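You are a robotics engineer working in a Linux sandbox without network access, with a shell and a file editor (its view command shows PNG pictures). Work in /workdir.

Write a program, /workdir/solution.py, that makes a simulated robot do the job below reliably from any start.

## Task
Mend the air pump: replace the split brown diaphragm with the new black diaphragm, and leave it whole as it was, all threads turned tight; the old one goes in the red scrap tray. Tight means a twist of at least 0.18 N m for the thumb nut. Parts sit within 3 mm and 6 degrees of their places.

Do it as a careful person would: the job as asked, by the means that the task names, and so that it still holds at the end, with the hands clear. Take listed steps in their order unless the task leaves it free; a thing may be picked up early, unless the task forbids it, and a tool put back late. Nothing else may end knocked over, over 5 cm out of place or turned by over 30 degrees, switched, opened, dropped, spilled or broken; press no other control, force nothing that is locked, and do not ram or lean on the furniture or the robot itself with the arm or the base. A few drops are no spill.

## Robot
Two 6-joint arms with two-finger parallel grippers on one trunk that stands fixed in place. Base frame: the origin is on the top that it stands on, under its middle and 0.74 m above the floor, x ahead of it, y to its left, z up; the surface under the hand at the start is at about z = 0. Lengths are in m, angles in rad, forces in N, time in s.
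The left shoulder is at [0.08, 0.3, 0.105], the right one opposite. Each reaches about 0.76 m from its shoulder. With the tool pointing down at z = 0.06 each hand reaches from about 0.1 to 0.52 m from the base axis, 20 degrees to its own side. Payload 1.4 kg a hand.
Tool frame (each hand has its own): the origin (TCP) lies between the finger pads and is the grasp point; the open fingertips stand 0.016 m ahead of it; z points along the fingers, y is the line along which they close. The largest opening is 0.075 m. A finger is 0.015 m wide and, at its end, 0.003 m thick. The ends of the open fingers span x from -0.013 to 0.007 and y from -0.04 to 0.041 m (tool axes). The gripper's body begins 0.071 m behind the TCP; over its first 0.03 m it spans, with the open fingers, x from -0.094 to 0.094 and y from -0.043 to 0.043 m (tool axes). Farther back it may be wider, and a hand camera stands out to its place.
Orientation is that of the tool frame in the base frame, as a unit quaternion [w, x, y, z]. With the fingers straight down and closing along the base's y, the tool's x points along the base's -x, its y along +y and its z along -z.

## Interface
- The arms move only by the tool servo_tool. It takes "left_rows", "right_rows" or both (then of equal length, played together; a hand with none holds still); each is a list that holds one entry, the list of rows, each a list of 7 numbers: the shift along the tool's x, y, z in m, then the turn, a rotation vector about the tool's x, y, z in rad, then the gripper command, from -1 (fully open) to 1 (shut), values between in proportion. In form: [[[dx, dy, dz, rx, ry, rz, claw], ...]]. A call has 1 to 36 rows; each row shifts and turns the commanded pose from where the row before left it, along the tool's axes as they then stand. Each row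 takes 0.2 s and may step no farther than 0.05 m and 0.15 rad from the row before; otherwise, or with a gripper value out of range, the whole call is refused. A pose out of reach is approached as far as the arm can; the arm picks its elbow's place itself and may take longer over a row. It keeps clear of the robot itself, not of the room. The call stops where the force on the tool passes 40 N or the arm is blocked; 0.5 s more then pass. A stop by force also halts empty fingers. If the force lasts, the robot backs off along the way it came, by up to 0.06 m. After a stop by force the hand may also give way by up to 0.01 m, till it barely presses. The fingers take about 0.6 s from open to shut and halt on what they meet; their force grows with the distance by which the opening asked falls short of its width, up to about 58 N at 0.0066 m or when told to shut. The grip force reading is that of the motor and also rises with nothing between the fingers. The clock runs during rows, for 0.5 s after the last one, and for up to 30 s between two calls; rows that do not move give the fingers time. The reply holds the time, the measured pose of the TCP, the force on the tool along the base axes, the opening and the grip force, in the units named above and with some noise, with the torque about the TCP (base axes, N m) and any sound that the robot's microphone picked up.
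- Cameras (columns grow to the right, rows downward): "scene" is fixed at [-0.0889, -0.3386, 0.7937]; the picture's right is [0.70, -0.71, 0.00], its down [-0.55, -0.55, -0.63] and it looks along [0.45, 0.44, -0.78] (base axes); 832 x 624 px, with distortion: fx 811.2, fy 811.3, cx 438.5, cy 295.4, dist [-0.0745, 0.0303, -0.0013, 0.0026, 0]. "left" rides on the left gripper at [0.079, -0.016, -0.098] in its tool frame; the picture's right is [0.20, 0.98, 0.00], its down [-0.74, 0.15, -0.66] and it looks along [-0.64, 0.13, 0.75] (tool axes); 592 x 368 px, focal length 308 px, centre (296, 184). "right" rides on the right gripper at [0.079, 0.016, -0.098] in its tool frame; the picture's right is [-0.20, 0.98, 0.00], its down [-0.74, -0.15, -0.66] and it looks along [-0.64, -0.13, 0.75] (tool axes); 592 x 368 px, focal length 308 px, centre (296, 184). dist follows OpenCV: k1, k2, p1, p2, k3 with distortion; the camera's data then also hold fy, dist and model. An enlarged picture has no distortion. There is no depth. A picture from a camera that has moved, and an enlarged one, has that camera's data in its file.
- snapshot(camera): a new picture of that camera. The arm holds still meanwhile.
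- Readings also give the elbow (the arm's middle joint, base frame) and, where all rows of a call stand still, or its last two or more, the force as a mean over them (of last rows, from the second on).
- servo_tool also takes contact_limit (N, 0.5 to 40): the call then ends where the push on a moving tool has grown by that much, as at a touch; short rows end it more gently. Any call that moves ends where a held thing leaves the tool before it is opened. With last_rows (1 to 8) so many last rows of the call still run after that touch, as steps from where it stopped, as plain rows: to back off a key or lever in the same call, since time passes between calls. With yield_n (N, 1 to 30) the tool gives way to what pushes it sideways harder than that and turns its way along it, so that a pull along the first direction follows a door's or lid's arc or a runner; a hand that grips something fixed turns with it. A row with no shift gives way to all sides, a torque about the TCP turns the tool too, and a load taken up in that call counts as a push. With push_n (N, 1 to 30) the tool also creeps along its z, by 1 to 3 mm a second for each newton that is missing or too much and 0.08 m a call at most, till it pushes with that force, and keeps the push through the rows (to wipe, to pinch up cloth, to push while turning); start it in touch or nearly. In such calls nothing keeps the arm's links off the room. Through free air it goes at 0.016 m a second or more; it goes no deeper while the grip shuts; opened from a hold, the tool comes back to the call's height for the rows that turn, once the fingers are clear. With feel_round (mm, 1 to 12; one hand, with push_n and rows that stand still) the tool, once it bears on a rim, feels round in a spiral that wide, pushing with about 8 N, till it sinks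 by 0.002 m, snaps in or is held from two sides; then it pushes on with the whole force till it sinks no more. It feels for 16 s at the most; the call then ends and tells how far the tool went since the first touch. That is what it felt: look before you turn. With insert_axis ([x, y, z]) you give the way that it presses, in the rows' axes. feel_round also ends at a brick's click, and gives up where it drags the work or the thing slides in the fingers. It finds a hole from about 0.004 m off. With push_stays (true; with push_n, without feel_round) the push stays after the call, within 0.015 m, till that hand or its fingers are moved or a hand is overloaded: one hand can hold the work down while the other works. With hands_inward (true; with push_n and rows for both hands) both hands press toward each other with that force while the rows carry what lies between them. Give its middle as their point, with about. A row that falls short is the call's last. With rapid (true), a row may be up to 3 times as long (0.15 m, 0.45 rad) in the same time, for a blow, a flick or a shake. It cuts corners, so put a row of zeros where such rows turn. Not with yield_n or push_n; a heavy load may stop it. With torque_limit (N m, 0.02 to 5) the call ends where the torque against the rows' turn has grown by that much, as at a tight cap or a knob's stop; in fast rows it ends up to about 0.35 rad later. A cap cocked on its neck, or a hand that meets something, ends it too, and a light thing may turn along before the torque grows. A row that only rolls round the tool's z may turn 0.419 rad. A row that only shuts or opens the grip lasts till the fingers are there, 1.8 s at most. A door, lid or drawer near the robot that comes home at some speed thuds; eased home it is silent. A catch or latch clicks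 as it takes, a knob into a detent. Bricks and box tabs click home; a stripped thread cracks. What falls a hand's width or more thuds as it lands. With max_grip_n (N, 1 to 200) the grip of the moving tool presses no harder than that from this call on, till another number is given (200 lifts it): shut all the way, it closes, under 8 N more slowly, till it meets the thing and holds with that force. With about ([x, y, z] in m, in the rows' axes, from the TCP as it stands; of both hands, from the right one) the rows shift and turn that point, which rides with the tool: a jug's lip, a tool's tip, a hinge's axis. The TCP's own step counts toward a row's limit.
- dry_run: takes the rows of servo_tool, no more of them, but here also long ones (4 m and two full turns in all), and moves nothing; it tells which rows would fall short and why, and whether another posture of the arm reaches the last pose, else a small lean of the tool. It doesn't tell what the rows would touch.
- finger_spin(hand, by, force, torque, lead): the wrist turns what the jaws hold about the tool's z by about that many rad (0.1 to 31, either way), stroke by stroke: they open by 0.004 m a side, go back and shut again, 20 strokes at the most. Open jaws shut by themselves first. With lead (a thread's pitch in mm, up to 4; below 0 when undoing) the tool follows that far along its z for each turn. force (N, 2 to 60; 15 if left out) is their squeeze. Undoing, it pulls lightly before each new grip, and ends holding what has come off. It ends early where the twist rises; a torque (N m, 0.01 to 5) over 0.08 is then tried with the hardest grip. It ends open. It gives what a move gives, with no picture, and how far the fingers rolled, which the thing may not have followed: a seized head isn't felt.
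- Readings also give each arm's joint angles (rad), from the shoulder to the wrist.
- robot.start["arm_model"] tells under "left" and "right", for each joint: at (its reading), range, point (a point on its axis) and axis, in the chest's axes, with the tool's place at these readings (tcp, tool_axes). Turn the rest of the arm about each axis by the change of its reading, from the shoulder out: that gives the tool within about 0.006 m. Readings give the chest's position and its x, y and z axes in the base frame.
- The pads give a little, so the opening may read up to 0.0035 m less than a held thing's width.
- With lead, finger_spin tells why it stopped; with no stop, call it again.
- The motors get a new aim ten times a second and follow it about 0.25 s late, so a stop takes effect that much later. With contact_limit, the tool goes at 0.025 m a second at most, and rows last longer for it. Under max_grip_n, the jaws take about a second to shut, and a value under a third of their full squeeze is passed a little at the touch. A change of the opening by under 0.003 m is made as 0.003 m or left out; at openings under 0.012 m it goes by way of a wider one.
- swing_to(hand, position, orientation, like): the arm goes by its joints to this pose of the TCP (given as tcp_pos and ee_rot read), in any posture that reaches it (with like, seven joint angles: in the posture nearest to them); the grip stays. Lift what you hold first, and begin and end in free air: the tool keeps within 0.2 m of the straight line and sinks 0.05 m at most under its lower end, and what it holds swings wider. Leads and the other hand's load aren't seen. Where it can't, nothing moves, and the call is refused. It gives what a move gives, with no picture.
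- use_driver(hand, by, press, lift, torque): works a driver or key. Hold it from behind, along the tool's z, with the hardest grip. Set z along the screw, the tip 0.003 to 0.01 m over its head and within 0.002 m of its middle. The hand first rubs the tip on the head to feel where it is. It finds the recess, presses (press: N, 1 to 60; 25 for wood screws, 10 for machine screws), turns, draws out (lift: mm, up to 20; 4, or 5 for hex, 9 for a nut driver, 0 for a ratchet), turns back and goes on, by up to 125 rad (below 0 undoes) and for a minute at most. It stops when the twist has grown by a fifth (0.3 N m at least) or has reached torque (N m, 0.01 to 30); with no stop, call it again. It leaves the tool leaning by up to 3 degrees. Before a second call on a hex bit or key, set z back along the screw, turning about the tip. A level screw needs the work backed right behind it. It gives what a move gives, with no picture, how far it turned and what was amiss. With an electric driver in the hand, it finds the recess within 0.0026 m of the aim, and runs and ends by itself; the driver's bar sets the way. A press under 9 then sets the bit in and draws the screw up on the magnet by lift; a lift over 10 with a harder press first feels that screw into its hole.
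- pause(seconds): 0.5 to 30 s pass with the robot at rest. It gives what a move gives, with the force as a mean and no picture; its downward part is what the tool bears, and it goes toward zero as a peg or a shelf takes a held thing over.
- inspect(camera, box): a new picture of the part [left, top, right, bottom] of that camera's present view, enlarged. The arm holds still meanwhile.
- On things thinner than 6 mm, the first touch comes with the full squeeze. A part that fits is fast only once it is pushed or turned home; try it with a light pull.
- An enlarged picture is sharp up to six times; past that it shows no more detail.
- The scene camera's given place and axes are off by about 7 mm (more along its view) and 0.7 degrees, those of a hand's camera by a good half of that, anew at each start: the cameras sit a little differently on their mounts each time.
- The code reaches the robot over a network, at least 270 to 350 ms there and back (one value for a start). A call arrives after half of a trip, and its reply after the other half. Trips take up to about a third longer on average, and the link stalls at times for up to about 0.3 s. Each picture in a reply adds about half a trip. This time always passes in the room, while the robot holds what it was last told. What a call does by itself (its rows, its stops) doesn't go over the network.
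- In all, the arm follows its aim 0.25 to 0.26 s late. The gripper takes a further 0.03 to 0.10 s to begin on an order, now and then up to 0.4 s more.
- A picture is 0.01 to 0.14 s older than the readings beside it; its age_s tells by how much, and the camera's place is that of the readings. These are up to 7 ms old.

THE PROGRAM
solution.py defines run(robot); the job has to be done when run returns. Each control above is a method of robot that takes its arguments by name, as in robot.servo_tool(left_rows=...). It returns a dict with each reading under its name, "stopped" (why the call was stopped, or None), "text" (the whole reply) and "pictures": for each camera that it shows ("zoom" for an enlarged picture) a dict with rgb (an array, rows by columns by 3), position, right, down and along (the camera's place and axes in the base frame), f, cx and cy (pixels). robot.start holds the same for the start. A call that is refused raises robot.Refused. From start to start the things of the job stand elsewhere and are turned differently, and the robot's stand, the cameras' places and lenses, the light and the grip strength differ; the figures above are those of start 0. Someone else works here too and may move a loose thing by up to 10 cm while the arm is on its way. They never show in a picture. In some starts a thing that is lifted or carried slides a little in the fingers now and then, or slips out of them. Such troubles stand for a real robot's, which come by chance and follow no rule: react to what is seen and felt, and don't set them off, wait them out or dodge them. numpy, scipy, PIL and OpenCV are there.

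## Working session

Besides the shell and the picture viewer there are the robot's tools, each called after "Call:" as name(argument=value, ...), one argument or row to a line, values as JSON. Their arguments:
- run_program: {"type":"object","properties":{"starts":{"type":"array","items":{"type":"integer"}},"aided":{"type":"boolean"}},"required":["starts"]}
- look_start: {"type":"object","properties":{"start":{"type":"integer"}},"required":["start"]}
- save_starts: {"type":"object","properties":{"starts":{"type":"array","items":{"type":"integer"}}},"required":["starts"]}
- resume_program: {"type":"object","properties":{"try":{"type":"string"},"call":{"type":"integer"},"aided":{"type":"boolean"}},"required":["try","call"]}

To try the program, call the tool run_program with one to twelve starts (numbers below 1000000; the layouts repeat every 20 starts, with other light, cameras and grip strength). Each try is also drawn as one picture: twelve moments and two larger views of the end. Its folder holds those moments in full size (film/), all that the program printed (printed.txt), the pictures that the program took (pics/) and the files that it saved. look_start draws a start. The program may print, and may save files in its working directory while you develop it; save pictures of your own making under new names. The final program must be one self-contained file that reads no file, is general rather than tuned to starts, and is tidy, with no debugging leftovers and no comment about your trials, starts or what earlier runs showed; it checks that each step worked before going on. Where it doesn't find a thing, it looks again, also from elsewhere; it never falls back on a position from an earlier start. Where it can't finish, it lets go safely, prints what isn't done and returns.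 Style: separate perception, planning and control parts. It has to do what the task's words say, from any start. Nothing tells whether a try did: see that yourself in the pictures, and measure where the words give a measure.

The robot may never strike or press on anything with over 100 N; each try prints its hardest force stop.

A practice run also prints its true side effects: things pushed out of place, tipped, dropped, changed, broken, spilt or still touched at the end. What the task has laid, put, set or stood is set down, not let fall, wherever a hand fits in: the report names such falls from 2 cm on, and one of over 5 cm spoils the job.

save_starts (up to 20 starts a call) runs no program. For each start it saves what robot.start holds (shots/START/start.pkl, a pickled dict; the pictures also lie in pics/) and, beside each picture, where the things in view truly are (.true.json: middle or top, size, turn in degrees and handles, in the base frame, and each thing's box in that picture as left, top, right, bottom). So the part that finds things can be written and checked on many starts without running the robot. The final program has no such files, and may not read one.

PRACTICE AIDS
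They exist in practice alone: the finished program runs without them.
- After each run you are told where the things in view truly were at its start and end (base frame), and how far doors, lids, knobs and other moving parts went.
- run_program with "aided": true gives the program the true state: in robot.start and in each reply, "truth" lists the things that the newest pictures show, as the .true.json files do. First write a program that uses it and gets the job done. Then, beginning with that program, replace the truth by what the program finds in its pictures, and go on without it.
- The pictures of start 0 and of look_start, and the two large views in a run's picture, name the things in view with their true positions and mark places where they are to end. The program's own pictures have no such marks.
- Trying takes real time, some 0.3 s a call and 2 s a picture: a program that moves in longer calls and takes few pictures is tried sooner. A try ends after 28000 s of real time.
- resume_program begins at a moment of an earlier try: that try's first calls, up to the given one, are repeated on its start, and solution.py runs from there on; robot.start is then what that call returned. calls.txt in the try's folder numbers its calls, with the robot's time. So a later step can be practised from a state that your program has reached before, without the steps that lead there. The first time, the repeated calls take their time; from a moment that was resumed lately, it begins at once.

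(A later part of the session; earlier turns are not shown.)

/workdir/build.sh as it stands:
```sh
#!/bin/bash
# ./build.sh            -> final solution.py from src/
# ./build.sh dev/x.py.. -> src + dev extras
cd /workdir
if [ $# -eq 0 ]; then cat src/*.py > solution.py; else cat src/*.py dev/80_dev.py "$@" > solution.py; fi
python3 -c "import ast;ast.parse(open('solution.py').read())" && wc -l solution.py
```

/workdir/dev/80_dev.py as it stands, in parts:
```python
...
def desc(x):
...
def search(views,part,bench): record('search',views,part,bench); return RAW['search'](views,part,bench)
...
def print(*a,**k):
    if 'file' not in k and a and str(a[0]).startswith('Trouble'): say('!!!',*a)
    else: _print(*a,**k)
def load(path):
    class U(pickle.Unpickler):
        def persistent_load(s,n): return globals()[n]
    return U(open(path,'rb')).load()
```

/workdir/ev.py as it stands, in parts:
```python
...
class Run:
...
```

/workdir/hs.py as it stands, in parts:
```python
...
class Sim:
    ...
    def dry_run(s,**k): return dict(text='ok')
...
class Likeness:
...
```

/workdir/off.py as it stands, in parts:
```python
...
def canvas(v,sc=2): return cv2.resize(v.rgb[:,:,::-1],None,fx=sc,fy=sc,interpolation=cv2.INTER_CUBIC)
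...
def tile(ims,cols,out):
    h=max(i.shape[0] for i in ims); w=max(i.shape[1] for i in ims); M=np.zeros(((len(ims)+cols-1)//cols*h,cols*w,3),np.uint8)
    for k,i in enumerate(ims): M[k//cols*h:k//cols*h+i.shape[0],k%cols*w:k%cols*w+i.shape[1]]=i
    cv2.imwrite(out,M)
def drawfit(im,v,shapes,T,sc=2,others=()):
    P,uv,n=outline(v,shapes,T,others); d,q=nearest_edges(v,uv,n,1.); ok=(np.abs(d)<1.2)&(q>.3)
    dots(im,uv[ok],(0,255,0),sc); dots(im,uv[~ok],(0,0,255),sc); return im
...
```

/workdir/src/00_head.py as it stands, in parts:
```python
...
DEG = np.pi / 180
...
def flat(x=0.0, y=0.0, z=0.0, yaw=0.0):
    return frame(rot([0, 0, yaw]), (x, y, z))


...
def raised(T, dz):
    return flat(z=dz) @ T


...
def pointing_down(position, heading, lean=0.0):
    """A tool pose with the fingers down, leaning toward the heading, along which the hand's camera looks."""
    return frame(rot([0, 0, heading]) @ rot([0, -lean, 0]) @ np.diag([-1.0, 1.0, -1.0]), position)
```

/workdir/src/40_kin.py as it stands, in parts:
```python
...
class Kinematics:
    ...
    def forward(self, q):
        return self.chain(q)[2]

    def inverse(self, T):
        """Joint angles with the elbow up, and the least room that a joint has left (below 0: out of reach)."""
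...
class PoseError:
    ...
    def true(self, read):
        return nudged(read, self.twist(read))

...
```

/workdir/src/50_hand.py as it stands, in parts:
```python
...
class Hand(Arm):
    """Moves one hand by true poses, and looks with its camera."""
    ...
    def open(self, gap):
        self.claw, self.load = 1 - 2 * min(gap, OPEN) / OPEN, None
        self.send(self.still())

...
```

```bash
cd /workdir && cat dev/80_dev.py dev/full.py tr.sh st.sh res.sh ev.py; ./tr.sh 048_start33 40 70 | grep -v leads | cut -c1-220
```

```text
# ---------------------------------------------------------------- dev only
import copyreg, pickle, time, os, sys, traceback
np.set_printoptions(precision=2, suppress=True, linewidth=200)
SC=np.array([1e3,1e3,1e3,57.3,57.3,57.3])
def pad(): _print('.'+' '*2500+'.')
def ypr(T): return np.round(Rotation.from_matrix(T[:3,:3]@np.diag([-1.,1,-1])).as_euler('ZYX',degrees=True),1)
def ps(T): return f"({T[0,3]*1e3:.1f},{T[1,3]*1e3:.1f},{T[2,3]*1e3:.1f}) y{yaw_of(T)/DEG:.1f} t{tilt_of(T)/DEG:.1f}"
class G: n=0; k=0; stop=999; depth=0; truth=None; t0=time.time(); out=open('trace.txt','w'); last=None; reg=True; time=0
def say(*a): _print(f"{G.n:4d} {'  '*G.depth}"+' '.join(str(x) for x in a),file=G.out,flush=True)
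def extra(r): return [l[:260] for l in r['text'].split('\n') if not l.startswith(('left_','right_','time','chest','left joints','right joints'))]
class Counting:
    def __init__(s,robot): s.__dict__.update(robot=robot,start=robot.start,Refused=robot.Refused)
    def __getattr__(s,k):
        f=getattr(s.robot,k)
        def g(*a,**kw):
            G.n+=1; r=f(*a,**kw); G.last=r; G.time=r.get('time',G.time)
            if k=='servo_tool':
                side='left' if 'left_rows' in kw else 'right'; x=extra(r)
                say(f"> {side[0]} {len(kw[side+'_rows'][0])}r",*[f'{a}={b}' for a,b in kw.items() if 'rows' not in a],np.round(np.array(r[side+'_tcp_pos'])*1e3,1),'F',np.array(r[side+'_ft_force']),'Mz',r[side+'_wrist_torque'][2],'gap',round(r[side+'_finger_gap']*1e3,1),r['stopped'] or '',x or '')
            elif k=='dry_run': say('> dry',r['text'][:110])
            if r.get('truth'): G.truth=r['truth']
            return r
        return g
def desc(x):
    if isinstance(x,Part): return x.name
    if isinstance(x,Hand): return x.side
    if isinstance(x,np.ndarray) and x.shape==(4,4): return ps(x)
    if isinstance(x,np.ndarray) and x.shape==(3,): return str(np.round(x*1e3))
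    if isinstance(x,Sighting): return f"L{x.likeness:.2f} S{x.support:.2f} n{x.found:.0f} v{x.shown:.2f} {'' if x.good else 'BAD '}{ps(x.pose)}"
    if isinstance(x,(bool,float,int,str,type(None),np.floating,np.bool_)): return str(x)[:8]
    if isinstance(x,Reach): return f'reach c{x.cost:.1f} {ps(x.pose)} tool{ypr(x.tool)}'
    if isinstance(x,Transfer): return f'transfer {x.arm.side} c{x.cost:.1f} {desc(x.pick)}'
    if isinstance(x,Strokes): return f'strokes {x.arm.side} c{x.cost:.1f} {x.low/DEG:.0f}..{x.high/DEG:.0f} lean{np.arccos(-x.grasp[2,2])/DEG:.0f}'
    if isinstance(x,Hold): return f'hold {x.arm.side} {x.spot*1e3} {ypr(x.tool)}'
    return ''
def trace(owner,name,enter=True):
    f=globals()[name] if owner is None else getattr(owner,name)
    def g(*a,**k):
        args=' '.join(d for d in map(desc,a) if d); t=time.process_time()
        if enter: say(name,args)
        G.depth+=1
        try: r=f(*a,**k)
        finally: G.depth-=1
        if not enter or desc(r) not in('','None'): say('=' if enter else name,'' if enter else args,'->',desc(r),f'[{time.process_time()-t:.1f}s]' if time.process_time()-t>1 else '')
        return r
    globals().__setitem__(name,g) if owner is None else setattr(owner,name,g)
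RAW={n:globals()[n] for n in 'search leads sight_again sight_seated sight_held sight_stud fit_mount register find_board intruder'.split()}
for n in 'examine approach pick set_down park fetch line_up engage let_go unscrew lift_nut twist look_inside hold_down pull_off push_home start_nut make_safe feel_height'.split():
    trace(next(c for c in (Station,Handling,Job) if n in c.__dict__),n)
trace(Handling,'reach_for',False); trace(Job,'fits_both',False)
def tag(v): v.n=G.n; return v
def vmeta(v): return dict(n=v.n,f=v.f,centre=v.centre,given=v.given,pose=v.pose,grey=v.grey,mount=v.mount,covered=cv2.imencode('.png',v.covered)[1])
def snap(bench): return dict(board=bench.board,parts={p.name:dict(pose=p.pose,sits=p.sits,seat=p.seat,lost=p.lost,astray=p.astray) for p in bench.parts})
def record(kind,views,part,bench,**more):
    with open('events.pkl','ab') as f: pickle.dump(dict(kind=kind,views=[vmeta(v) for v in views],part=part.name,bench=bench and snap(bench),truth=G.truth,n=G.n,**more),f)
_picture,_look,_close=Hand.picture,Hand.look,Hand.close_up
def register(view,board): G.reg=RAW['register'](view,board); return G.reg
def find_board(view): r=RAW['find_board'](view); say('find_board',G.reg,desc(r)); return r
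def look(h,board):
    before=h.pose; v=_look(h,board); say('look',h.side,'' if G.reg else 'UNREG',np.round(v.tool[:3,3]*1e3,1),ypr(v.tool),'innov',np.round(difference(before,v.tool)*SC,1),*(['load',np.round(difference(h.load.seat,inv(G.bench.pump.pose)@h.load.pose)*SC,1)[:3]] if h.load else [])); return v
def sight_again(views,part,bench):
    record('confirm',views,part,bench); x=RAW['sight_again'](views,part,bench); y=x or Sighting(Likeness(views,part,bench),part.pose)
    say('confirm',part.name,desc(y),'d',np.round(difference(part.pose,y.pose)*SC,1)[[0,1,5]]); return x
def search(views,part,bench): record('search',views,part,bench); return RAW['search'](views,part,bench)
def leads(view,part,bench):
    record('leads',[view],part,bench); t=time.process_time(); r=RAW['leads'](view,part,bench); say('leads',part.name,'@',view.n,[(round(float(s),2),*np.round(p*1e3).astype(int).tolist()) for s,p in r],f'[{time.process_time()-t:.1f}s]'); return r
def sight_seated(views,part,bench):
    record('seated',views,part,bench); r=RAW['sight_seated'](views,part,bench)
    say('seated',part.name,*([f"L{r.likeness:.2f} S{r.support:.2f} n{r.found:.0f}",np.round(difference(part.seat,inv(bench.pump.pose)@r.pose)*SC,1)] if r else ['NONE']))
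    return r
def sight_held(views,part,tool,grasp,gap,slipped):
    if not slipped: record('held',views,part,None,tool=tool,grasp=grasp,gap=gap)
    r=RAW['sight_held'](views,part,tool,grasp,gap,slipped); d=np.round(difference(np.eye(4),inv(tool)@r.pose)*SC,1)[[0,1,2,4]]; t=f"L{r.likeness:.2f} S{r.support:.2f} n{r.found:.0f}{'' if r.good else ' BAD'} {d}"
    if slipped: say('held',part.name,f'gap{gap*1e3:.1f}',np.round(grasp[:3,3]*1e3,1),G.steady,'| slip',t)
    G.steady=t; return r
def sight_stud(views,nut,bench):
    record('stud',views,nut,bench); r=RAW['sight_stud'](views,nut,bench); say('stud',r[:3,3]*1e3,'same' if r is nut.seat else ''); return r
def fit_mount(views,given): r=RAW['fit_mount'](views,given); say('mount',r[0][:3,3]*1e3,given[:3,3]*1e3,round(r[1],2)); return r
for n in 'search plan_strokes plan_transfer pump_stays_down'.split(): trace(None,n,False)
Hand.picture,Hand.look,Hand.close_up=(lambda h: tag(_picture(h))),look,(lambda h,v,p: tag(_close(h,v,p)))
class P(pickle.Pickler):
    def persistent_id(s,o):
        if isinstance(o,type) and globals().get(o.__name__) is o and o.__module__==P.__module__: return o.__name__
        if isinstance(o,Kind): return next(k for k,v in globals().items() if v is o)
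        if isinstance(o,Counting): return 'ROBOT'
    def reducer_override(s,o):
        if type(o).__module__==P.__module__ and not isinstance(o,type) and hasattr(o,'__dict__'):
            d=dict(o.__dict__)
            if isinstance(o,View): d={k:v for k,v in d.items() if k not in('tones','gradients')}; d['matches']={}
            if isinstance(o,Hand): d['reply']={a:b for a,b in o.reply.items() if a!='pictures'}
            if isinstance(o,Job): d['tight']=list(o.tight); d['recent']=o.recent if any(p.lost for p in o.bench.parts) else []
            return copyreg._reconstructor,(type(o),object,None),d
        return NotImplemented
class Stop(Exception): pass
_attempt=Job.attempt
def attempt(job,action):
    if isinstance(action,partial) and action.func.__name__=='do':
        if (G.stop in action.args[0].name if isinstance(G.stop,str) else G.k>=G.stop): raise Stop
        P(open(f'step{G.k}.ck','wb')).dump((G.n,job)); say('=== STEP',G.k,action.args[0].name,f'| real {time.time()-G.t0:.0f}s cpu {time.process_time():.0f}s sim {G.time:.0f}s'); G.k+=1
    return _attempt(job,action)
Job.attempt=attempt
def main(robot,resume=None,stop=999,hook=None):
    robot=globals()['ROBOT']=Counting(robot); G.stop=stop
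    try:
        if resume:
            G.n,job=load(resume); G.k=int(resume.split('step')[1][:-3]); job.tight=set(job.tight)
        else: job=Job(robot)
        G.bench=job.bench
        if hook: hook(job)
        try: job.work()
        except Stop: pass
        undone=[s.name for s in job.steps()]
        job.finish(); say('=== END','DONE' if not undone else 'UNDONE '+undone[0],f'real {time.time()-G.t0:.0f}s cpu {time.process_time():.0f}s sim {G.time:.0f}s')
    except Exception: say('CRASH',traceback.format_exc()); _print('CRASH')

_print=print
def print(*a,**k):
    if 'file' not in k and a and str(a[0]).startswith('Trouble'): say('!!!',*a)
    else: _print(*a,**k)
def load(path):
    class U(pickle.Unpickler):
        def persistent_load(s,n): return globals()[n]
    return U(open(path,'rb')).load()
def run(robot): main(robot)
#!/bin/bash
# tr.sh run-prefix [from-call [to-call]] : trace without servo lines unless V=1
d=$(ls -d /workdir/runs/${1}* | tail -1); echo $d
awk -v a=${2:-0} -v b=${3:-99999} '($1+0>=a && $1+0<=b) || $1!~/^[0-9]/' $d/trace.txt | { if [ -z "$V" ]; then grep -v '^ *[0-9]* *> '; else cat; fi; } | { if [ -z "$L" ]; then grep -v '^ *[0-9]* *look [lr][a-z]*  '; else cat; fi; } | sed 's/\([^ ]\)  */\1 /g; s/\[ /[/g; s/ \]/]/g' | cut -c1-${W:-170}
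#!/bin/bash
# st.sh RUN : trouble summary of all starts in a run (S=1: with steps)
for d in /workdir/runs/${1}*; do echo "## $(basename $d) $(grep -c '=== STEP' $d/trace.txt) steps"; 
awk -v S=$S '/=== STEP/{st=$0; sub(/ \|.*/,"",st); sub(/=== STEP /,"#",st); if(S)print st} /!!!|CRASH|=== END|Error|Refused/{ s=st; sub(/^ *[0-9]+ +/,"",s); if(/=== END/||S)print; else print $0" <"s">" }' $d/trace.txt | sed 's/  */ /g; s/!!! Trouble: //; s/ the / /g' | cut -c1-${W:-150} | head -${N:-14}; done
#!/bin/bash
# res.sh RUN_startS STEP [stop] : build a dev solution resuming at that checkpoint; prints the call number
cd /workdir; d=$(ls -d /workdir/runs/${1}* | tail -1)
echo "def run(robot): main(robot,resume='$d/step$2.ck',stop=${3:-99})" > dev/r.py; ./build.sh dev/r.py $4
echo $(basename $d) call $(grep "=== STEP $2 " $d/trace.txt | head -1 | awk '{print $1}')
import os; os.environ['OMP_NUM_THREADS']='1'
import glob,pickle,json,sys,time
_cwd=os.getcwd(); os.makedirs('/tmp/ev',exist_ok=True); os.chdir('/tmp/ev')
exec(open('/workdir/off.py').read()); os.chdir(_cwd)
globals().update(RAW)
OLDORDER=['thumb nut 1','thumb nut 2','cover','lever','old diaphragm','new diaphragm','scrap tray','pump']
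class Run:
    def __init__(s,prefix):
        s.dir=sorted(glob.glob(f'/workdir/runs/{prefix}*'))[-1]; s.events=[]
        with open(s.dir+'/events.pkl','rb') as f:
            while True:
                try: s.events.append(pickle.load(f))
                except EOFError: break
        s.pics=[]
        for j in sorted(glob.glob(s.dir+'/pics/*.json')):
            if j.endswith('true.json'): continue
            d=json.load(open(j)); s.pics.append((j[:-4]+'png',d))
        s.key=np.array([np.r_[d['position'],np.array(d['along'])*.1,d['f']*1e-4] for _,d in s.pics])
        s.calls=[l.split()[-1] for l in open(s.dir+'/calls.txt')]
    def file(s,m):
        k=np.r_[m['given'][:3,3],m['given'][:3,2]*.1,m['f']*1e-4]; d=norm(s.key-k,axis=1); c=np.nonzero(d<d.min()+2e-6)[0]
        if len(c)>1:
            idx=sum(x in('snapshot','inspect') for x in s.calls[:m['n']])+2; c=[c[np.abs(c-idx).argmin()]]
        return s.pics[c[0]]
    def view(s,m):
        f,d=s.file(m); d=dict(d,rgb=cv2.imread(f)[:,:,::-1]); v=View(d); v.pose=m['pose'].copy(); v.grey=m['grey']; v.covered=cv2.imdecode(m['covered'],0); v.n=m['n']; v.file=f
        v.mount=m['mount'] if 'mount' in m else np.eye(4) if m['tool'] is None else inv(m['tool'])@v.pose
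        return v
    def bench(s,e):
        b=Bench(); b.board=e['bench']['board']; ps_=e['bench']['parts']
        if not isinstance(ps_,dict): ps_=dict(zip(OLDORDER,ps_))
        for p in b.parts: p.__dict__.update(ps_[p.name])
        return b
    def get(s,n,kind=None,part=None):
        e=next(e for e in s.events if e.get('n',e['views'][-1]['n'])>=n and kind in(None,e['kind']) and (part is None or part in e['part'])); return s.open(e)
    def open(s,e):
        b=s.bench(e) if e['bench'] else Bench(); return [s.view(m) for m in e['views']],next(p for p in b.parts if p.name==e['part']),b,e
def label(im,t): cv2.putText(im,t,(4,16),0,.55,(0,0,0),3); cv2.putText(im,t,(4,16),0,.55,(255,255,255),1); return im
def gim(a,sc=1): return cv2.resize(cv2.cvtColor(np.clip(a*255,0,255).astype(np.uint8),cv2.COLOR_GRAY2BGR),None,fx=sc,fy=sc)
TN={'new diaphragm':'new black diaphragm','old diaphragm':'split brown diaphragm','cover':'air pump cover','lever':'magnet arm','pump':'air pump chassis','scrap tray':'red scrap tray'}
def crop(im,c,h=100):
    x,y=np.array(c).astype(int); x=np.clip(x,-h,im.shape[1]+h); y=np.clip(y,-h,im.shape[0]+h); im=cv2.copyMakeBorder(im,h*3,h*3,h*3,h*3,0); return im[y+2*h:y+4*h,x+2*h:x+4*h].copy()
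ROBOT=None
/workdir/runs/048_start33
  40 search new diaphragm -> None 
  40 search new diaphragm -> None 
  40 examine new diaphragm [140. 303. 14.]
  48 search new diaphragm -> L0.87 S0.71 n237 v1.00 (146.0,302.1,18.0) y7.6 t131.8 [1.8s]
  48 === STEP 5 stand the new diaphragm in a free place | real 99s cpu 19s sim 102s
  48 park new diaphragm
  48 plan_transfer new diaphragm left -> None 
  48 plan_transfer new diaphragm left -> transfer left c27.3 reach c3.5 (146.0,302.1,18.0) y-178.6 t131.8 tool[1.4 38. -0.] 
  48 pick new diaphragm transfer left c27.3 reach c3.5 (146.0,302.1,18.0) y-178.6 t131.8 tool[1.4 38. -0.]
  48 approach left new diaphragm (150.0,302.2,23.7) y-178.6 t142.0
  51 confirm new diaphragm L0.89 S0.89 n64 v1.00 (145.5,302.4,18.0) y7.8 t131.8 d [-0.5 0.3 0.2]
  53 confirm new diaphragm L0.88 S0.86 n71 v1.00 (145.5,302.2,18.0) y8.2 t131.8 d [0. -0.2 0.4]
  57 !!! Trouble: the left hand does not get to its place.
  57 === STEP 6 stand the new diaphragm in a free place | real 113s cpu 20s sim 121s
  57 make_safe 
  58 park new diaphragm
  58 plan_transfer new diaphragm left -> None 
  58 plan_transfer new diaphragm left -> transfer left c28.3 reach c4.5 (145.5,302.2,18.0) y-178.0 t131.8 tool[2. 38. -0.] 
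  58 pick new diaphragm transfer left c28.3 reach c4.5 (145.5,302.2,18.0) y-178.0 t131.8 tool[2. 38. -0.]
  58 approach left new diaphragm (149.6,302.4,23.7) y-178.0 t142.0
  60 confirm new diaphragm L0.89 S0.88 n63 v1.00 (145.5,302.5,18.0) y8.4 t131.8 d [-0.1 0.2 0.2]
  62 confirm new diaphragm L0.87 S0.89 n75 v1.00 (145.7,302.2,18.0) y8.7 t131.8 d [0.2 -0.3 0.3]
  66 !!! Trouble: the left hand does not get to its place.
  66 === STEP 7 stand the new diaphragm in a free place | real 124s cpu 21s sim 133s
  66 make_safe 
  67 park new diaphragm
  67 plan_transfer new diaphragm left -> None 
  67 plan_transfer new diaphragm left -> transfer left c29.2 reach c5.4 (145.7,302.2,18.0) y-177.4 t131.8 tool[2.6 38. 0.] 
  67 pick new diaphragm transfer left c29.2 reach c5.4 (145.7,302.2,18.0) y-177.4 t131.8 tool[2.6 38. 0.]
  67 approach left new diaphragm (149.7,302.4,23.7) y-177.4 t142.0
  69 confirm new diaphragm L0.89 S0.89 n63 v1.00 (145.5,302.5,18.0) y8.8 t131.8 d [-0.1 0.3 0.]
```

```bash
cd /workdir && V=1 L=1 W=260 ./tr.sh 048_start33 48 58; V=1 L=1 W=260 ./tr.sh 048_start31 36 44 | grep -v leads | head -30; ls runs/048_start33 runs/048_start33/film
```

```text
/workdir/runs/048_start33
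  48 search new diaphragm -> L0.87 S0.71 n237 v1.00 (146.0,302.1,18.0) y7.6 t131.8 [1.8s]
  48 === STEP 5 stand the new diaphragm in a free place | real 99s cpu 19s sim 102s
  48 park new diaphragm
  48 plan_transfer new diaphragm left -> None 
  48 plan_transfer new diaphragm left -> transfer left c27.3 reach c3.5 (146.0,302.1,18.0) y-178.6 t131.8 tool[1.4 38. -0.] 
  48 pick new diaphragm transfer left c27.3 reach c3.5 (146.0,302.1,18.0) y-178.6 t131.8 tool[1.4 38. -0.]
  48 approach left new diaphragm (150.0,302.2,23.7) y-178.6 t142.0
  49 > l 1r [299.5 365.8 123.] F [-0.2 -0.6 -0.3] Mz 0.01 gap 43.5 
  50 > l 27r [154.2 306.4 65.7] F [-0.7 0.8 0.8] Mz 0.02 gap 43.5 
  51 look left [151.9 301.5 74.8] [1.2 38.1 -0.7] innov [1.6 -0.6 -0.6 -0.3 0.3 0.3]
  51 confirm new diaphragm L0.89 S0.89 n64 v1.00 (145.5,302.4,18.0) y7.8 t131.8 d [-0.5 0.3 0.2]
  52 > l 3r [152.1 307.6 36.9] F [0.6 0.9 1.3] Mz -0.02 gap 43.5 
  53 look left [149.3 302.1 46.1] [1.8 37.9 0.3] innov [0.1 -0.9 -0.5 0.1 -0.1 0.1]
  53 confirm new diaphragm L0.88 S0.86 n71 v1.00 (145.5,302.2,18.0) y8.2 t131.8 d [0. -0.2 0.4]
  54 > l 2r [151.6 307.7 33.5] F [0.3 -0.7 1.7] Mz 0.05 gap 43.5 ["left hand out of reach, approached as far as the arm can: row 1 (row 1: the arm would meet the robot's body; short by 0.009 m and 0.0 rad)"]
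  55 > l 2r [151.5 307.6 33.5] F [0.4 0.1 1.] Mz 0.03 gap 43.5 ["left hand out of reach, approached as far as the arm can: row 1 (row 1: the arm would meet the robot's body; short by 0.01 m and 0.0 rad)"]
  56 > l 2r [151.5 307.6 33.5] F [-0.6 -0.3 0.4] Mz -0.02 gap 43.5 ["left hand out of reach, approached as far as the arm can: row 1 (row 1: the arm would meet the robot's body; short by 0.01 m and 0.0 rad)"]
  57 > l 2r [151.5 307.6 33.5] F [0.6 0.4 0.2] Mz 0.0 gap 43.5 ["left hand out of reach, approached as far as the arm can: row 1 (row 1: the arm would meet the robot's body; short by 0.009 m and 0.0 rad)"]
  57 !!! Trouble: the left hand does not get to its place.
  57 === STEP 6 stand the new diaphragm in a free place | real 113s cpu 20s sim 121s
  57 make_safe 
  58 > l 8r [186.9 309. 106.7] F [0.2 -0.1 -1.2] Mz 0.0 gap 43.5 
  58 park new diaphragm
  58 plan_transfer new diaphragm left -> None 
  58 plan_transfer new diaphragm left -> transfer left c28.3 reach c4.5 (145.5,302.2,18.0) y-178.0 t131.8 tool[2. 38. -0.] 
  58 pick new diaphragm transfer left c28.3 reach c4.5 (145.5,302.2,18.0) y-178.0 t131.8 tool[2. 38. -0.]
  58 approach left new diaphragm (149.6,302.4,23.7) y-178.0 t142.0
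/workdir/runs/048_start31
  36 > r 16r [374.7 -290.4 122.] F [-1.1 -0.1 -0.8] Mz 0.01 gap 75.0 
  37 look right [354.5 -291.9 122.] [59.9 0.3 0.2] innov [-0.4 0.4 0.1 0. -0. 0.2]
  38 search new diaphragm -> None 
  38 search new diaphragm -> None [1.7s]
  38 examine new diaphragm [348. -240. 21.]
  39 > r 16r [287.1 -241.8 119.7] F [0.3 -1. -0.6] Mz 0.03 gap 75.0 
  40 look right [268.6 -242.2 119.1] [0.2 0.3 -0.1] innov [0.3 -0.8 -0.3 -0. 0.1 -0.1]
  42 > r 16r [327.1 -309.2 123.] F [-0.9 0.6 -0.7] Mz -0.01 gap 75.0 
  43 look right [306.4 -309. 122.4] [60.1 0.1 -0.2] innov [-0.1 -0.2 0.3 0. -0. 0.2]
  44 search new diaphragm -> None 
  44 search new diaphragm -> L0.65 S0.48 n85 v0.30 (348.0,-228.1,28.1) y89.9 t110.6 [1.7s]
  44 === STEP 5 stand the new diaphragm in a free place | real 84s cpu 18s sim 87s
  44 park new diaphragm
  44 plan_transfer new diaphragm right -> None 
  44 plan_transfer new diaphragm right -> None 
  44 plan_transfer new diaphragm right -> None 
  44 !!! Trouble: no hand can move the new diaphragm.
  44 === STEP 6 stand the new diaphragm in a free place | real 85s cpu 19s sim 87s
  44 make_safe 
  44 park new diaphragm
  44 plan_transfer new diaphragm right -> None 
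  44 plan_transfer new diaphragm right -> None 
  44 plan_transfer new diaphragm right -> None 
  44 !!! Trouble: no hand can move the new diaphragm.
  44 === STEP 7 stand the new diaphragm in a free place | real 85s cpu 19s sim 87s
  44 make_safe 
  44 park new diaphragm
  44 plan_transfer new diaphragm right -> None 
  44 plan_transfer new diaphragm right -> None 
runs/048_start33:
calls.txt
events.pkl
film
film.png
pics
printed.txt
solution.py
step0.ck
step1.ck
step10.ck
step11.ck
step12.ck
step13.ck
step14.ck
step2.ck
step3.ck
step4.ck
step5.ck
step6.ck
step7.ck
step8.ck
step9.ck
trace.txt

runs/048_start33/film:
00_0s.png
01_20s.png
02_34s.png
03_58s.png
04_77s.png
05_101s.png
06_114s.png
07_133s.png
08_156s.png
09_185s.png
10_207s.png
11_239s.png
```

```bash
cd /workdir && ls runs | tail -22; ls runs/046*; tail -40 runs/046*/solution.py | cut -c1-200; ls *.py | tr '\n' ' '
```

```text
040_start22
040_start25
040_start28
040_start31
040_start32
040_start33
043_start32
044_start32
045_start20
045_start21
045_start25
045_start31
045_start33
045_start38
046_start0
047_start25
047_start26
047_start31
047_start33
048_start31
048_start33
048_start53
calls.txt
film
film.png
log.pkl
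pics
printed.txt
solution.py
trace.txt
        P(open(f'step{G.k}.ck','wb')).dump((G.n,job)); say('=== STEP',G.k,action.args[0].name,f'| real {time.time()-G.t0:.0f}s cpu {time.process_time():.0f}s sim {G.time:.0f}s'); G.k+=1
    return _attempt(job,action)
Job.attempt=attempt
def main(robot,resume=None,stop=999,hook=None):
    robot=globals()['ROBOT']=Counting(robot); G.stop=stop
    try:
        if resume:
            G.n,job=load(resume); G.k=int(resume.split('step')[1][:-3]); job.tight=set(job.tight)
        else: job=Job(robot)
        G.bench=job.bench
        if hook: hook(job)
        try: job.work()
        except Stop: pass
        undone=[s.name for s in job.steps()]
        job.finish(); say('=== END','DONE' if not undone else 'UNDONE '+undone[0],f'real {time.time()-G.t0:.0f}s cpu {time.process_time():.0f}s sim {G.time:.0f}s')
    except Exception: say('CRASH',traceback.format_exc()); _print('CRASH')

_print=print
def print(*a,**k):
    if 'file' not in k and a and str(a[0]).startswith('Trouble'): say('!!!',*a)
    else: _print(*a,**k)
def load(path):
    class U(pickle.Unpickler):
        def persistent_load(s,n): return globals()[n]
    return U(open(path,'rb')).load()
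def run(robot):
    rng=np.random.default_rng(0); h=Hand(robot,'left'); out=[]
    def ask(T0,T1):
        sw=[h.kinematics.forward(q) for q in np.linspace(h.kinematics.inverse(h.read)[0],h.kinematics.inverse(T0)[0],6)[1:]]
        rows=h.rows(sw,limits=(1,3)); n=len(rows); way=between(T0,T1,.008,1); rows+=h.rows(way,T0,limits=(1,3))
        t=robot.dry_run(left_rows=[rows[:36]])['text']; out.append((T0,way,n,t))
    while len(out)<260:
        trunk=len(out)>=200
        az=rng.uniform(-100,60)*DEG; z=rng.choice([.015,.03,.06,.11,.14]); rel=rng.uniform(-110,110)*DEG; lean=rng.choice([0,0,15,30,45,-15,-30])*DEG
        if trunk:
            a=rng.uniform(0,60)*DEG; p0=np.array([np.cos(a),np.sin(a),0])*.22; p1=p0*.15; az=h.azimuth((p0+p1)/2)
        else: d=np.array([np.cos(az),np.sin(az),0]); p0=h.base+d*.24; p1=h.base+d*.04
        T0,T1=(pointing_down(p+UP*z,az+rel,lean) for p in (p0,p1))
        if h.kinematics.inverse(T0)[1]>0 and h.kinematics.inverse(nudged(T0,difference(T0,T1)*.5))[1]>0: ask(T0,T1)
    pickle.dump(out,open('log.pkl','wb'))
ev.py exp.py hs.py kin.py lg.py lib0.py lib1.py lint.py mg.py mont.py off.py rect.py solution.py sub.py summ.py t1.py t10.py t11.py t12.py t13.py t14.py t15.py t16.py t17.py t18.py t19.py t2.py t20.py t21.py t22.py t23.py t24.py t25.py t26.py t27.py t28.py t29.py t3.py t30.py t31.py t32.py t33.py t34.py t35.py t36.py t37.py t4.py t40.py t41.py t42.py t43.py t5.py t50.py t51.py t52.py t6.py t60.py t61.py t62.py t63.py t64.py t7.py t8.py t9.py vis0.py vis1.py 
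```

View /workdir/runs/048_start33/film/06_114s.png

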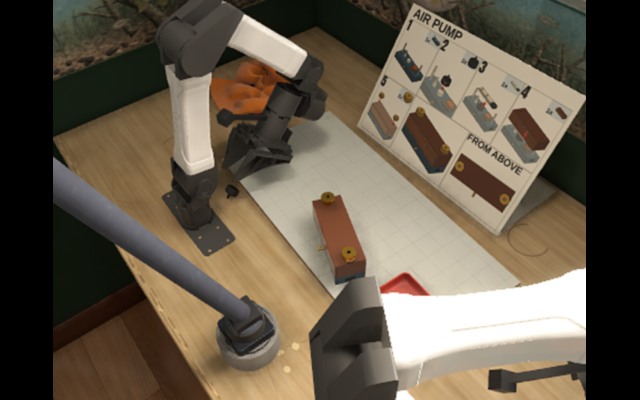

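```bash
cd /workdir && python3 - <<'E'
import json,glob
for s in (13,33,53,11,31,51):
    for f in sorted(glob.glob(f'shots/{s}/pics/*.true.json')):
        d=json.load(open(f)); d=d if isinstance(d,list) else d.get('things',d)
        x=[t for t in d if 'new black' in str(t.get('name'))]
        if x: print(s,{k:v for k,v in x[0].items() if k not in('box','name')}); break
E
cat > dev/e.py <<'E'
def run(robot):
    h=Hand(robot,'left')
    for x in (.150,.140):
      for lean in (0,20,30,38,42,46,50,55):
        line=[]
        for roll in (-90,-50,-25,0,25,50,90):
            T1=pointing_down([x,.306,.008],0,-lean*DEG)@flat(yaw=roll*DEG); T0=raised(T1,.06)
            r0,r1=(h.kinematics.inverse(T)[1] for T in (T0,T1))
            if r1<-.1: line.append('  --  '); continue
            sw=[h.kinematics.forward(q) for q in np.linspace(h.kinematics.inverse(h.read)[0],h.kinematics.inverse(T0)[0],4)[1:]]
            rows=h.rows(sw,limits=(1,3)); n=len(rows); rows+=h.rows([T1],T0,limits=(1,3))
            rows=[r[:6]+[-0.16] for r in rows]
            t=robot.dry_run(left_rows=[rows])['text']
            import re
            m=re.findall(r'row (\d+): ([^;]*); short by ([\d.]+) m',t)
            line.append(('%d%s%3.0f'%(int(m[-1][0])-n,'B' if 'body' in m[-1][1] else 'j',float(m[-1][2])*1e3) if m else ' ok ').ljust(6)+'%4.2f'%min(r0,r1))
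        print(x,lean,' | '.join(line))
E
./build.sh dev/e.py
```

```text
13 {'centre': [0.144, 0.306, 0.01], 'size': [0.028, 0.028, 0.026], 'yaw': -122.0, 'tilt': 131, 'foot_top_z': [-0.014, 0.033]}
33 {'centre': [0.144, 0.306, 0.01], 'size': [0.028, 0.028, 0.026], 'yaw': -122.0, 'tilt': 131, 'foot_top_z': [-0.014, 0.033]}
53 {'centre': [0.144, 0.306, 0.01], 'size': [0.028, 0.028, 0.026], 'yaw': -122.0, 'tilt': 131, 'foot_top_z': [-0.014, 0.033]}
11 {'centre': [0.19, 0.05, 0.01], 'size': [0.028, 0.028, 0.026], 'yaw': 97.0, 'tilt': 131, 'foot_top_z': [-0.012, 0.031]}
51 {'centre': [0.19, 0.05, 0.01], 'size': [0.028, 0.028, 0.026], 'yaw': 97.0, 'tilt': 131, 'foot_top_z': [-0.012, 0.031]}
2611 solution.py
```

Call:
run_program(
  starts=[33],
  aided=true,
)

```text
start 33: the program ran to its end; ended at 41 s after 112 calls; force stops 0; side effects: none; picture: runs/049_start33/film.png
truly, at the start (base frame, m): air pump chassis middle [0.232, 0.058, 0.043], turned -112.0 degrees; air pump cover middle [0.232, 0.058, 0.049], turned -112.0 degrees; new black diaphragm middle [0.144, 0.306, 0.01], turned -122.0 degrees; thumb nut middle [0.256, 0.119, 0.075], turned -112.0 degrees; thumb nut middle [0.207, -0.003, 0.075], turned -112.0 degrees; scrap top [0.239, -0.111, 0.013], turned -93.0 degrees; grey project board middle [0.31, 0.101, 0.005], turned -93.0 degrees; air pump leaflet middle [0.585, 0.1, 0.133], turned -90.0 degrees; red scrap tray middle [0.239, -0.111, 0.02], turned -93.0 degrees; orange towel middle [0.389, 0.569, 0.022], its own corners [[0.479, 0.58, 0.003], [0.396, 0.669, 0.003], [0.305, 0.68, 0.022], [0.308, 0.441, 0.005]], 30% lying open; cream laundry basket middle [0.54, -0.635, 0.045], turned 90.0 degrees; teal t-shirt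 middle [0.544, -0.658, 0.046], its own corners (two of the hem, then the upper outer ends) [[0.662, -0.655, 0.007], [0.533, -0.676, 0.005], [0.63, -0.528, 0.006], [0.622, -0.722, 0.005]], the middle of its top edge [0.428, -0.627, 0.007], 13% lying open
truly, at the end (base frame, m): air pump chassis middle [0.232, 0.058, 0.043], turned -112.0 degrees; air pump cover middle [0.232, 0.058, 0.049], turned -112.0 degrees; new black diaphragm middle [0.144, 0.306, 0.01], turned -122.0 degrees; thumb nut middle [0.256, 0.119, 0.075], turned -112.0 degrees; thumb nut middle [0.207, -0.003, 0.075], turned -112.0 degrees; scrap top [0.239, -0.111, 0.013], turned -93.0 degrees; grey project board middle [0.31, 0.101, 0.005], turned -93.0 degrees; air pump leaflet middle [0.585, 0.1, 0.133], turned -90.0 degrees; red scrap tray middle [0.239, -0.111, 0.02], turned -93.0 degrees; orange towel middle [0.389, 0.569, 0.022], its own corners [[0.479, 0.58, 0.003], [0.396, 0.669, 0.003], [0.305, 0.68, 0.022], [0.308, 0.441, 0.005]], 30% lying open; cream laundry basket middle [0.54, -0.635, 0.045], turned 90.0 degrees; teal t-shirt middle [0.544, -0.658, 0.046], its own corners (two of the hem, then the upper outer ends) [[0.662, -0.655, 0.007], [0.533, -0.676, 0.005], [0.63, -0.528, 0.006], [0.622, -0.722, 0.005]], the middle of its top edge [0.428, -0.627, 0.007], 13% lying open
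0.15 0 0B 34 0.10 | 0B 12 0.17 | 1B 44 0.19 | 0B 36 0.19 | 0B 35 0.18 | 0B 18 0.16 | 0B 34 0.09
0.15 20 0B 20 0.02 |  ok   0.08 |  ok   0.10 | 0B 12 0.11 | 1B 60 0.10 | 0B  7 0.08 | 0B 19 0.01
0.15 30 0B 17 -0.04 |  ok   0.03 |  ok   0.05 | 1B 58 0.06 | 1B 36 0.05 | 0B  6 0.02 | 0B 16 -0.05
0.15 38 0B 17 -0.09 |  ok   -0.02 |  ok   0.00 | 1B  9 0.01 |  ok   0.00 | 0B  6 -0.02 | 0B 14 -0.09
0.15 42 0B 15 -0.11 |  ok   -0.04 |  ok   -0.02 |  ok   -0.01 |  ok   -0.02 | 0B  6 -0.05 | 0j 19 -0.12
0.15 46 0j 40 -0.14 |  ok   -0.07 |  ok   -0.04 |  ok   -0.04 |  ok   -0.04 | 0B  6 -0.07 | 0j 40 -0.14
0.15 50 0j 60 -0.16 |  ok   -0.09 |  ok   -0.07 |  ok   -0.06 |  ok   -0.07 | 0B  6 -0.09 | 0j 60 -0.16
0.15 55 0j 80 -0.19 | 0j 36 -0.12 |  ok   -0.10 |  ok   -0.09 |  ok   -0.10 | 0j 36 -0.12 | 0j 80 -0.19
0.14 0 0B 43 0.07 | 0B 21 0.14 | 1B 52 0.16 | 0B 43 0.17 | 0B 40 0.16 | 0B 25 0.13 | 0B 44 0.05
0.14 20 0B 32 0.00 | 0B 10 0.07 |  ok   0.09 | 0B 23 0.10 | 0B 13 0.09 | 0B 18 0.06 | 0B 31 -0.01
0.14 30 0B 29 -0.04 | 0B  7 0.02 |  ok   0.05 | 0B 11 0.05 | 1B 54 0.05 | 0B 15 0.02 | 0B 27 -0.05
0.14 38 0B 27 -0.09 | 0B  7 -0.02 |  ok   0.01 | 0B  4 0.02 | 1B 28 0.01 | 0B 15 -0.02 | 0B 26 -0.09
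0.14 42 0B 27 -0.11 | 0B  9 -0.04 |  ok   -0.01 | 1B 56 -0.00 |  ok   -0.01 | 0B 16 -0.04 | 0B 25 -0.11
0.14 46 0j 40 -0.13 | 0B  9 -0.06 |  ok   -0.03 |  ok   -0.02 |  ok   -0.03 | 0B 15 -0.06 | 0j 42 -0.13
0.14 50 0j 56 -0.15 | 0B  7 -0.08 |  ok   -0.05 |  ok   -0.04 |  ok   -0.05 | 0B 14 -0.08 | 0j 62 -0.16
0.14 55 0j 77 -0.18 | 0B  9 -0.11 |  ok   -0.08 |  ok   -0.07 |  ok   -0.08 | 0B 18 -0.11 | 0j 76 -0.18
```

```bash
cd /workdir; cat t64.py | head -60; cat off.py | head -30
```

```text
from ev import *
ROBOT=None
n,job=load('runs/047_start33/step5.ck'); b=job.bench; p=b.new; h=job.hands[0]; obs=job.obstacles(p); body=gripper('left',44)
h.base=h.error.base(); obs=job.obstacles(p); print(h.base*1e3,h.error.base()*1e3,ps(b.board),h.error.state)
for pinch in ((0,0,.002),(0,0,-.001)):
  for g in grasps_of(p,p.pose,np.array(pinch)):
    for sp in spins(p,p.pose):
        T=sp@inv(g)
        if T[2,2]<-.6 and T[0,2]<-.5 and h.room(T)>0: print(pinch,ypr(T),'room',[round(float(h.room(raised(T,z))),2) for z in(0,.03,.05)],'head',[round(headroom(body,raised(T,z),obs)*1e3) for z in(0,.015,.03,.05)],[round(headroom(body,T,[o])*1e3) for o in obs[:5]],difference(T,h.error.read(T))*SC)
import glob,pickle,json,sys,time
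exec(''.join(open(f).read() for f in sorted(glob.glob('/workdir/src/*.py')))+open('/workdir/dev/80_dev.py').read())
def loadlog(run): return pickle.load(open(glob.glob(f'/workdir/runs/{run}*/log.pkl')[0],'rb'))
def mkview(e):
    T=e['given']; v=View(dict(f=e['f'],cx=e['centre'][0]+.5,cy=e['centre'][1]+.5,rgb=e['rgb'],right=T[:3,0],down=T[:3,1],along=T[:3,2],position=T[:3,3])); v.pose=e['pose'].copy(); v.registered=e['registered']; v.tool=v.pose@inv(e['mount']); return v
def canvas(v,sc=2): return cv2.resize(v.rgb[:,:,::-1],None,fx=sc,fy=sc,interpolation=cv2.INTER_CUBIC)
def dots(im,uv,col,sc=2,r=10):
    for u in uv:
        if np.abs(u).max()<5000: cv2.circle(im,tuple(int(x) for x in((u+.5)*sc-.5)*16),r,col,-1,cv2.LINE_AA,4)
def drawgrid(im,v,B,sc=2):
    P=[[x,y,.009] for x in np.arange(-.28,.281,.04) for y in np.arange(-.145,.145,.004)]+[[x,y,.009] for y in np.arange(-.115,.13,.04) for x in np.arange(-.3,.3,.004)]
    dots(im,v.project(apply(B,P)),(255,0,255),sc,9)
def tile(ims,cols,out):
    h=max(i.shape[0] for i in ims); w=max(i.shape[1] for i in ims); M=np.zeros(((len(ims)+cols-1)//cols*h,cols*w,3),np.uint8)
    for k,i in enumerate(ims): M[k//cols*h:k//cols*h+i.shape[0],k%cols*w:k%cols*w+i.shape[1]]=i
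    cv2.imwrite(out,M)
def drawfit(im,v,shapes,T,sc=2,others=()):
    P,uv,n=outline(v,shapes,T,others); d,q=nearest_edges(v,uv,n,1.); ok=(np.abs(d)<1.2)&(q>.3)
    dots(im,uv[ok],(0,255,0),sc); dots(im,uv[~ok],(0,0,255),sc); return im
def paramfit(x0,sig,build,reaches=(4,3,2,1.5,1,1,1)):
    """build(x)-> list of (view,shapes,T,others); fits params by edge distance"""
    x=np.array(x0,float); sig=np.array(sig,float)
    for reach in reaches:
        H=np.diag(sig**-2.); g=-(x-x0)/sig**2; base=build(x); pert=[build(x+np.eye(len(x))[k]*sig[k]*1e-4) for k in range(len(x))]
        for j,(v,sh,T,oth) in enumerate(base):
            eye=apply(inv(T),v.eye); step=max(3*norm(eye)/v.f,.0004)*1.0137
            def pts(v,sh,T):
                eye=apply(inv(T),v.eye); e=[e for s in sh for e in s.edges(eye,step)]; return [np.vstack(c) for c in zip(*e)]
            P,D=pts(v,sh,T); keep=visible(v,apply(T,P),oth)&~hidden(P,eye,sh); P,D=P[keep],D[keep]
            uv=v.project(apply(T,P)); a=v.project(apply(T,P+1e-4*D))-uv; a/=norm(a,axis=1,keepdims=True)+1e-12; n=a[:,::-1]*[-1,1]
```

```bash
cd /workdir && cat > t65.py <<'E'
from ev import *
r=Run('048_start31')
ims=[]
for e in r.events:
    if e['kind']=='search' and 'new' in e['part']:
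        views,part,b,_=r.open(e); s=search(views,part,b); print(e['n'],desc(s))
        if s:
            for v in views: ims.append(drawfit(canvas(v,1),v,part.shapes,s.pose,1))
            print(s.pose, Likeness(views,part,b)(s.pose))
tile(ims,2,'v/a.png')
E
python3 t65.py; W=200 ./tr.sh 048_start31 0 44 | grep -v '^ *[0-9]* *\(find_board\|mount\)' | head -40
```

```text
38 None
38 None
44 None
44 L0.65 S0.48 n85 v0.30 (348.0,-228.1,28.1) y89.9 t110.6
[[ 0.    0.91  0.42  0.35]
 [ 0.39  0.39 -0.84 -0.23]
 [-0.92  0.16 -0.35  0.03]
 [ 0.    0.    0.    1.  ]] (np.float64(0.647676388108116), array([0.58, 0.03]))
/workdir/runs/048_start31
   0 === STEP 0 find the board with the left hand | real 0s cpu 0s sim 0s
   9 === STEP 1 find the board with the right hand | real 10s cpu 1s sim 11s
  20 === STEP 2 find the pump | real 23s cpu 2s sim 29s
  20 leads pump @ 9 [] [0.1s]
  20 leads pump @ 20 [(0.79, 319, -185, 9), (0.12, 616, -231, 0)] [0.0s]
  20 examine pump [319. -185. 9.]
  26 search pump -> L0.86 S0.90 n415 v0.95 (311.8,-166.5,9.0) y116.7 t0.0 [1.1s]
  26 === STEP 3 find the scrap tray | real 37s cpu 5s sim 42s
  26 leads scrap tray @ 9 [] [0.0s]
  26 leads scrap tray @ 20 [(0.9, 292, -333, 9), (0.37, 350, -134, 9)] [0.0s]
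  26 leads scrap tray @ 22 [(0.83, 289, -332, 9)] [0.0s]
  26 leads scrap tray @ 25 [] [0.0s]
  26 examine scrap tray [292. -333. 9.]
  32 search scrap tray -> L0.93 S0.86 n237 v1.00 (295.4,-330.3,9.0) y-0.5 t0.0 
  32 === STEP 4 find the new diaphragm | real 51s cpu 8s sim 57s
  32 leads new diaphragm @ 9 [(0.41, 322, -114, 23)] [0.1s]
  32 leads new diaphragm @ 20 [(0.38, 588, -28, 12), (0.61, 330, -283, 23)] [0.1s]
  32 leads new diaphragm @ 22 [(0.7, 395, -224, 23), (0.35, 292, -195, 23)] [0.1s]
  32 leads new diaphragm @ 25 [(0.37, 352, -167, 23), (0.61, 185, 53, 14), (0.51, 191, 48, 14)] [0.2s]
  32 leads new diaphragm @ 28 [(0.32, 320, -281, 23)] [0.1s]
  32 leads new diaphragm @ 31 [(0.38, 345, -334, 23), (0.27, 584, -45, 12), (0.7, 348, -240, 21)] [0.1s]
  32 examine new diaphragm [395. -224. 23.]
  38 search new diaphragm -> None 
  38 search new diaphragm -> None [1.7s]
  38 leads new diaphragm @ 34 [(0.51, 327, -280, 23), (0.31, 275, -282, 23)] [0.1s]
  38 leads new diaphragm @ 37 [(0.2, 580, -19, 14), (0.34, 314, -282, 23), (0.33, 306, -282, 23), (0.19, 597, 20, 12), (0.53, 348, -238, 23)] [0.3s]
  38 examine new diaphragm [348. -240. 21.]
  44 search new diaphragm -> None 
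  44 search new diaphragm -> L0.65 S0.48 n85 v0.30 (348.0,-228.1,28.1) y89.9 t110.6 [1.7s]
  44 === STEP 5 stand the new diaphragm in a free place | real 84s cpu 18s sim 87s
  44 park new diaphragm
  44 plan_transfer new diaphragm right -> None 
  44 plan_transfer new diaphragm right -> None 
  44 plan_transfer new diaphragm right -> None 
  44 !!! Trouble: no hand can move the new diaphragm.
  44 === STEP 6 stand the new diaphragm in a free place | real 85s cpu 19s sim 87s
  44 make_safe 
  44 park new diaphragm
  44 plan_transfer new diaphragm right -> None 
```

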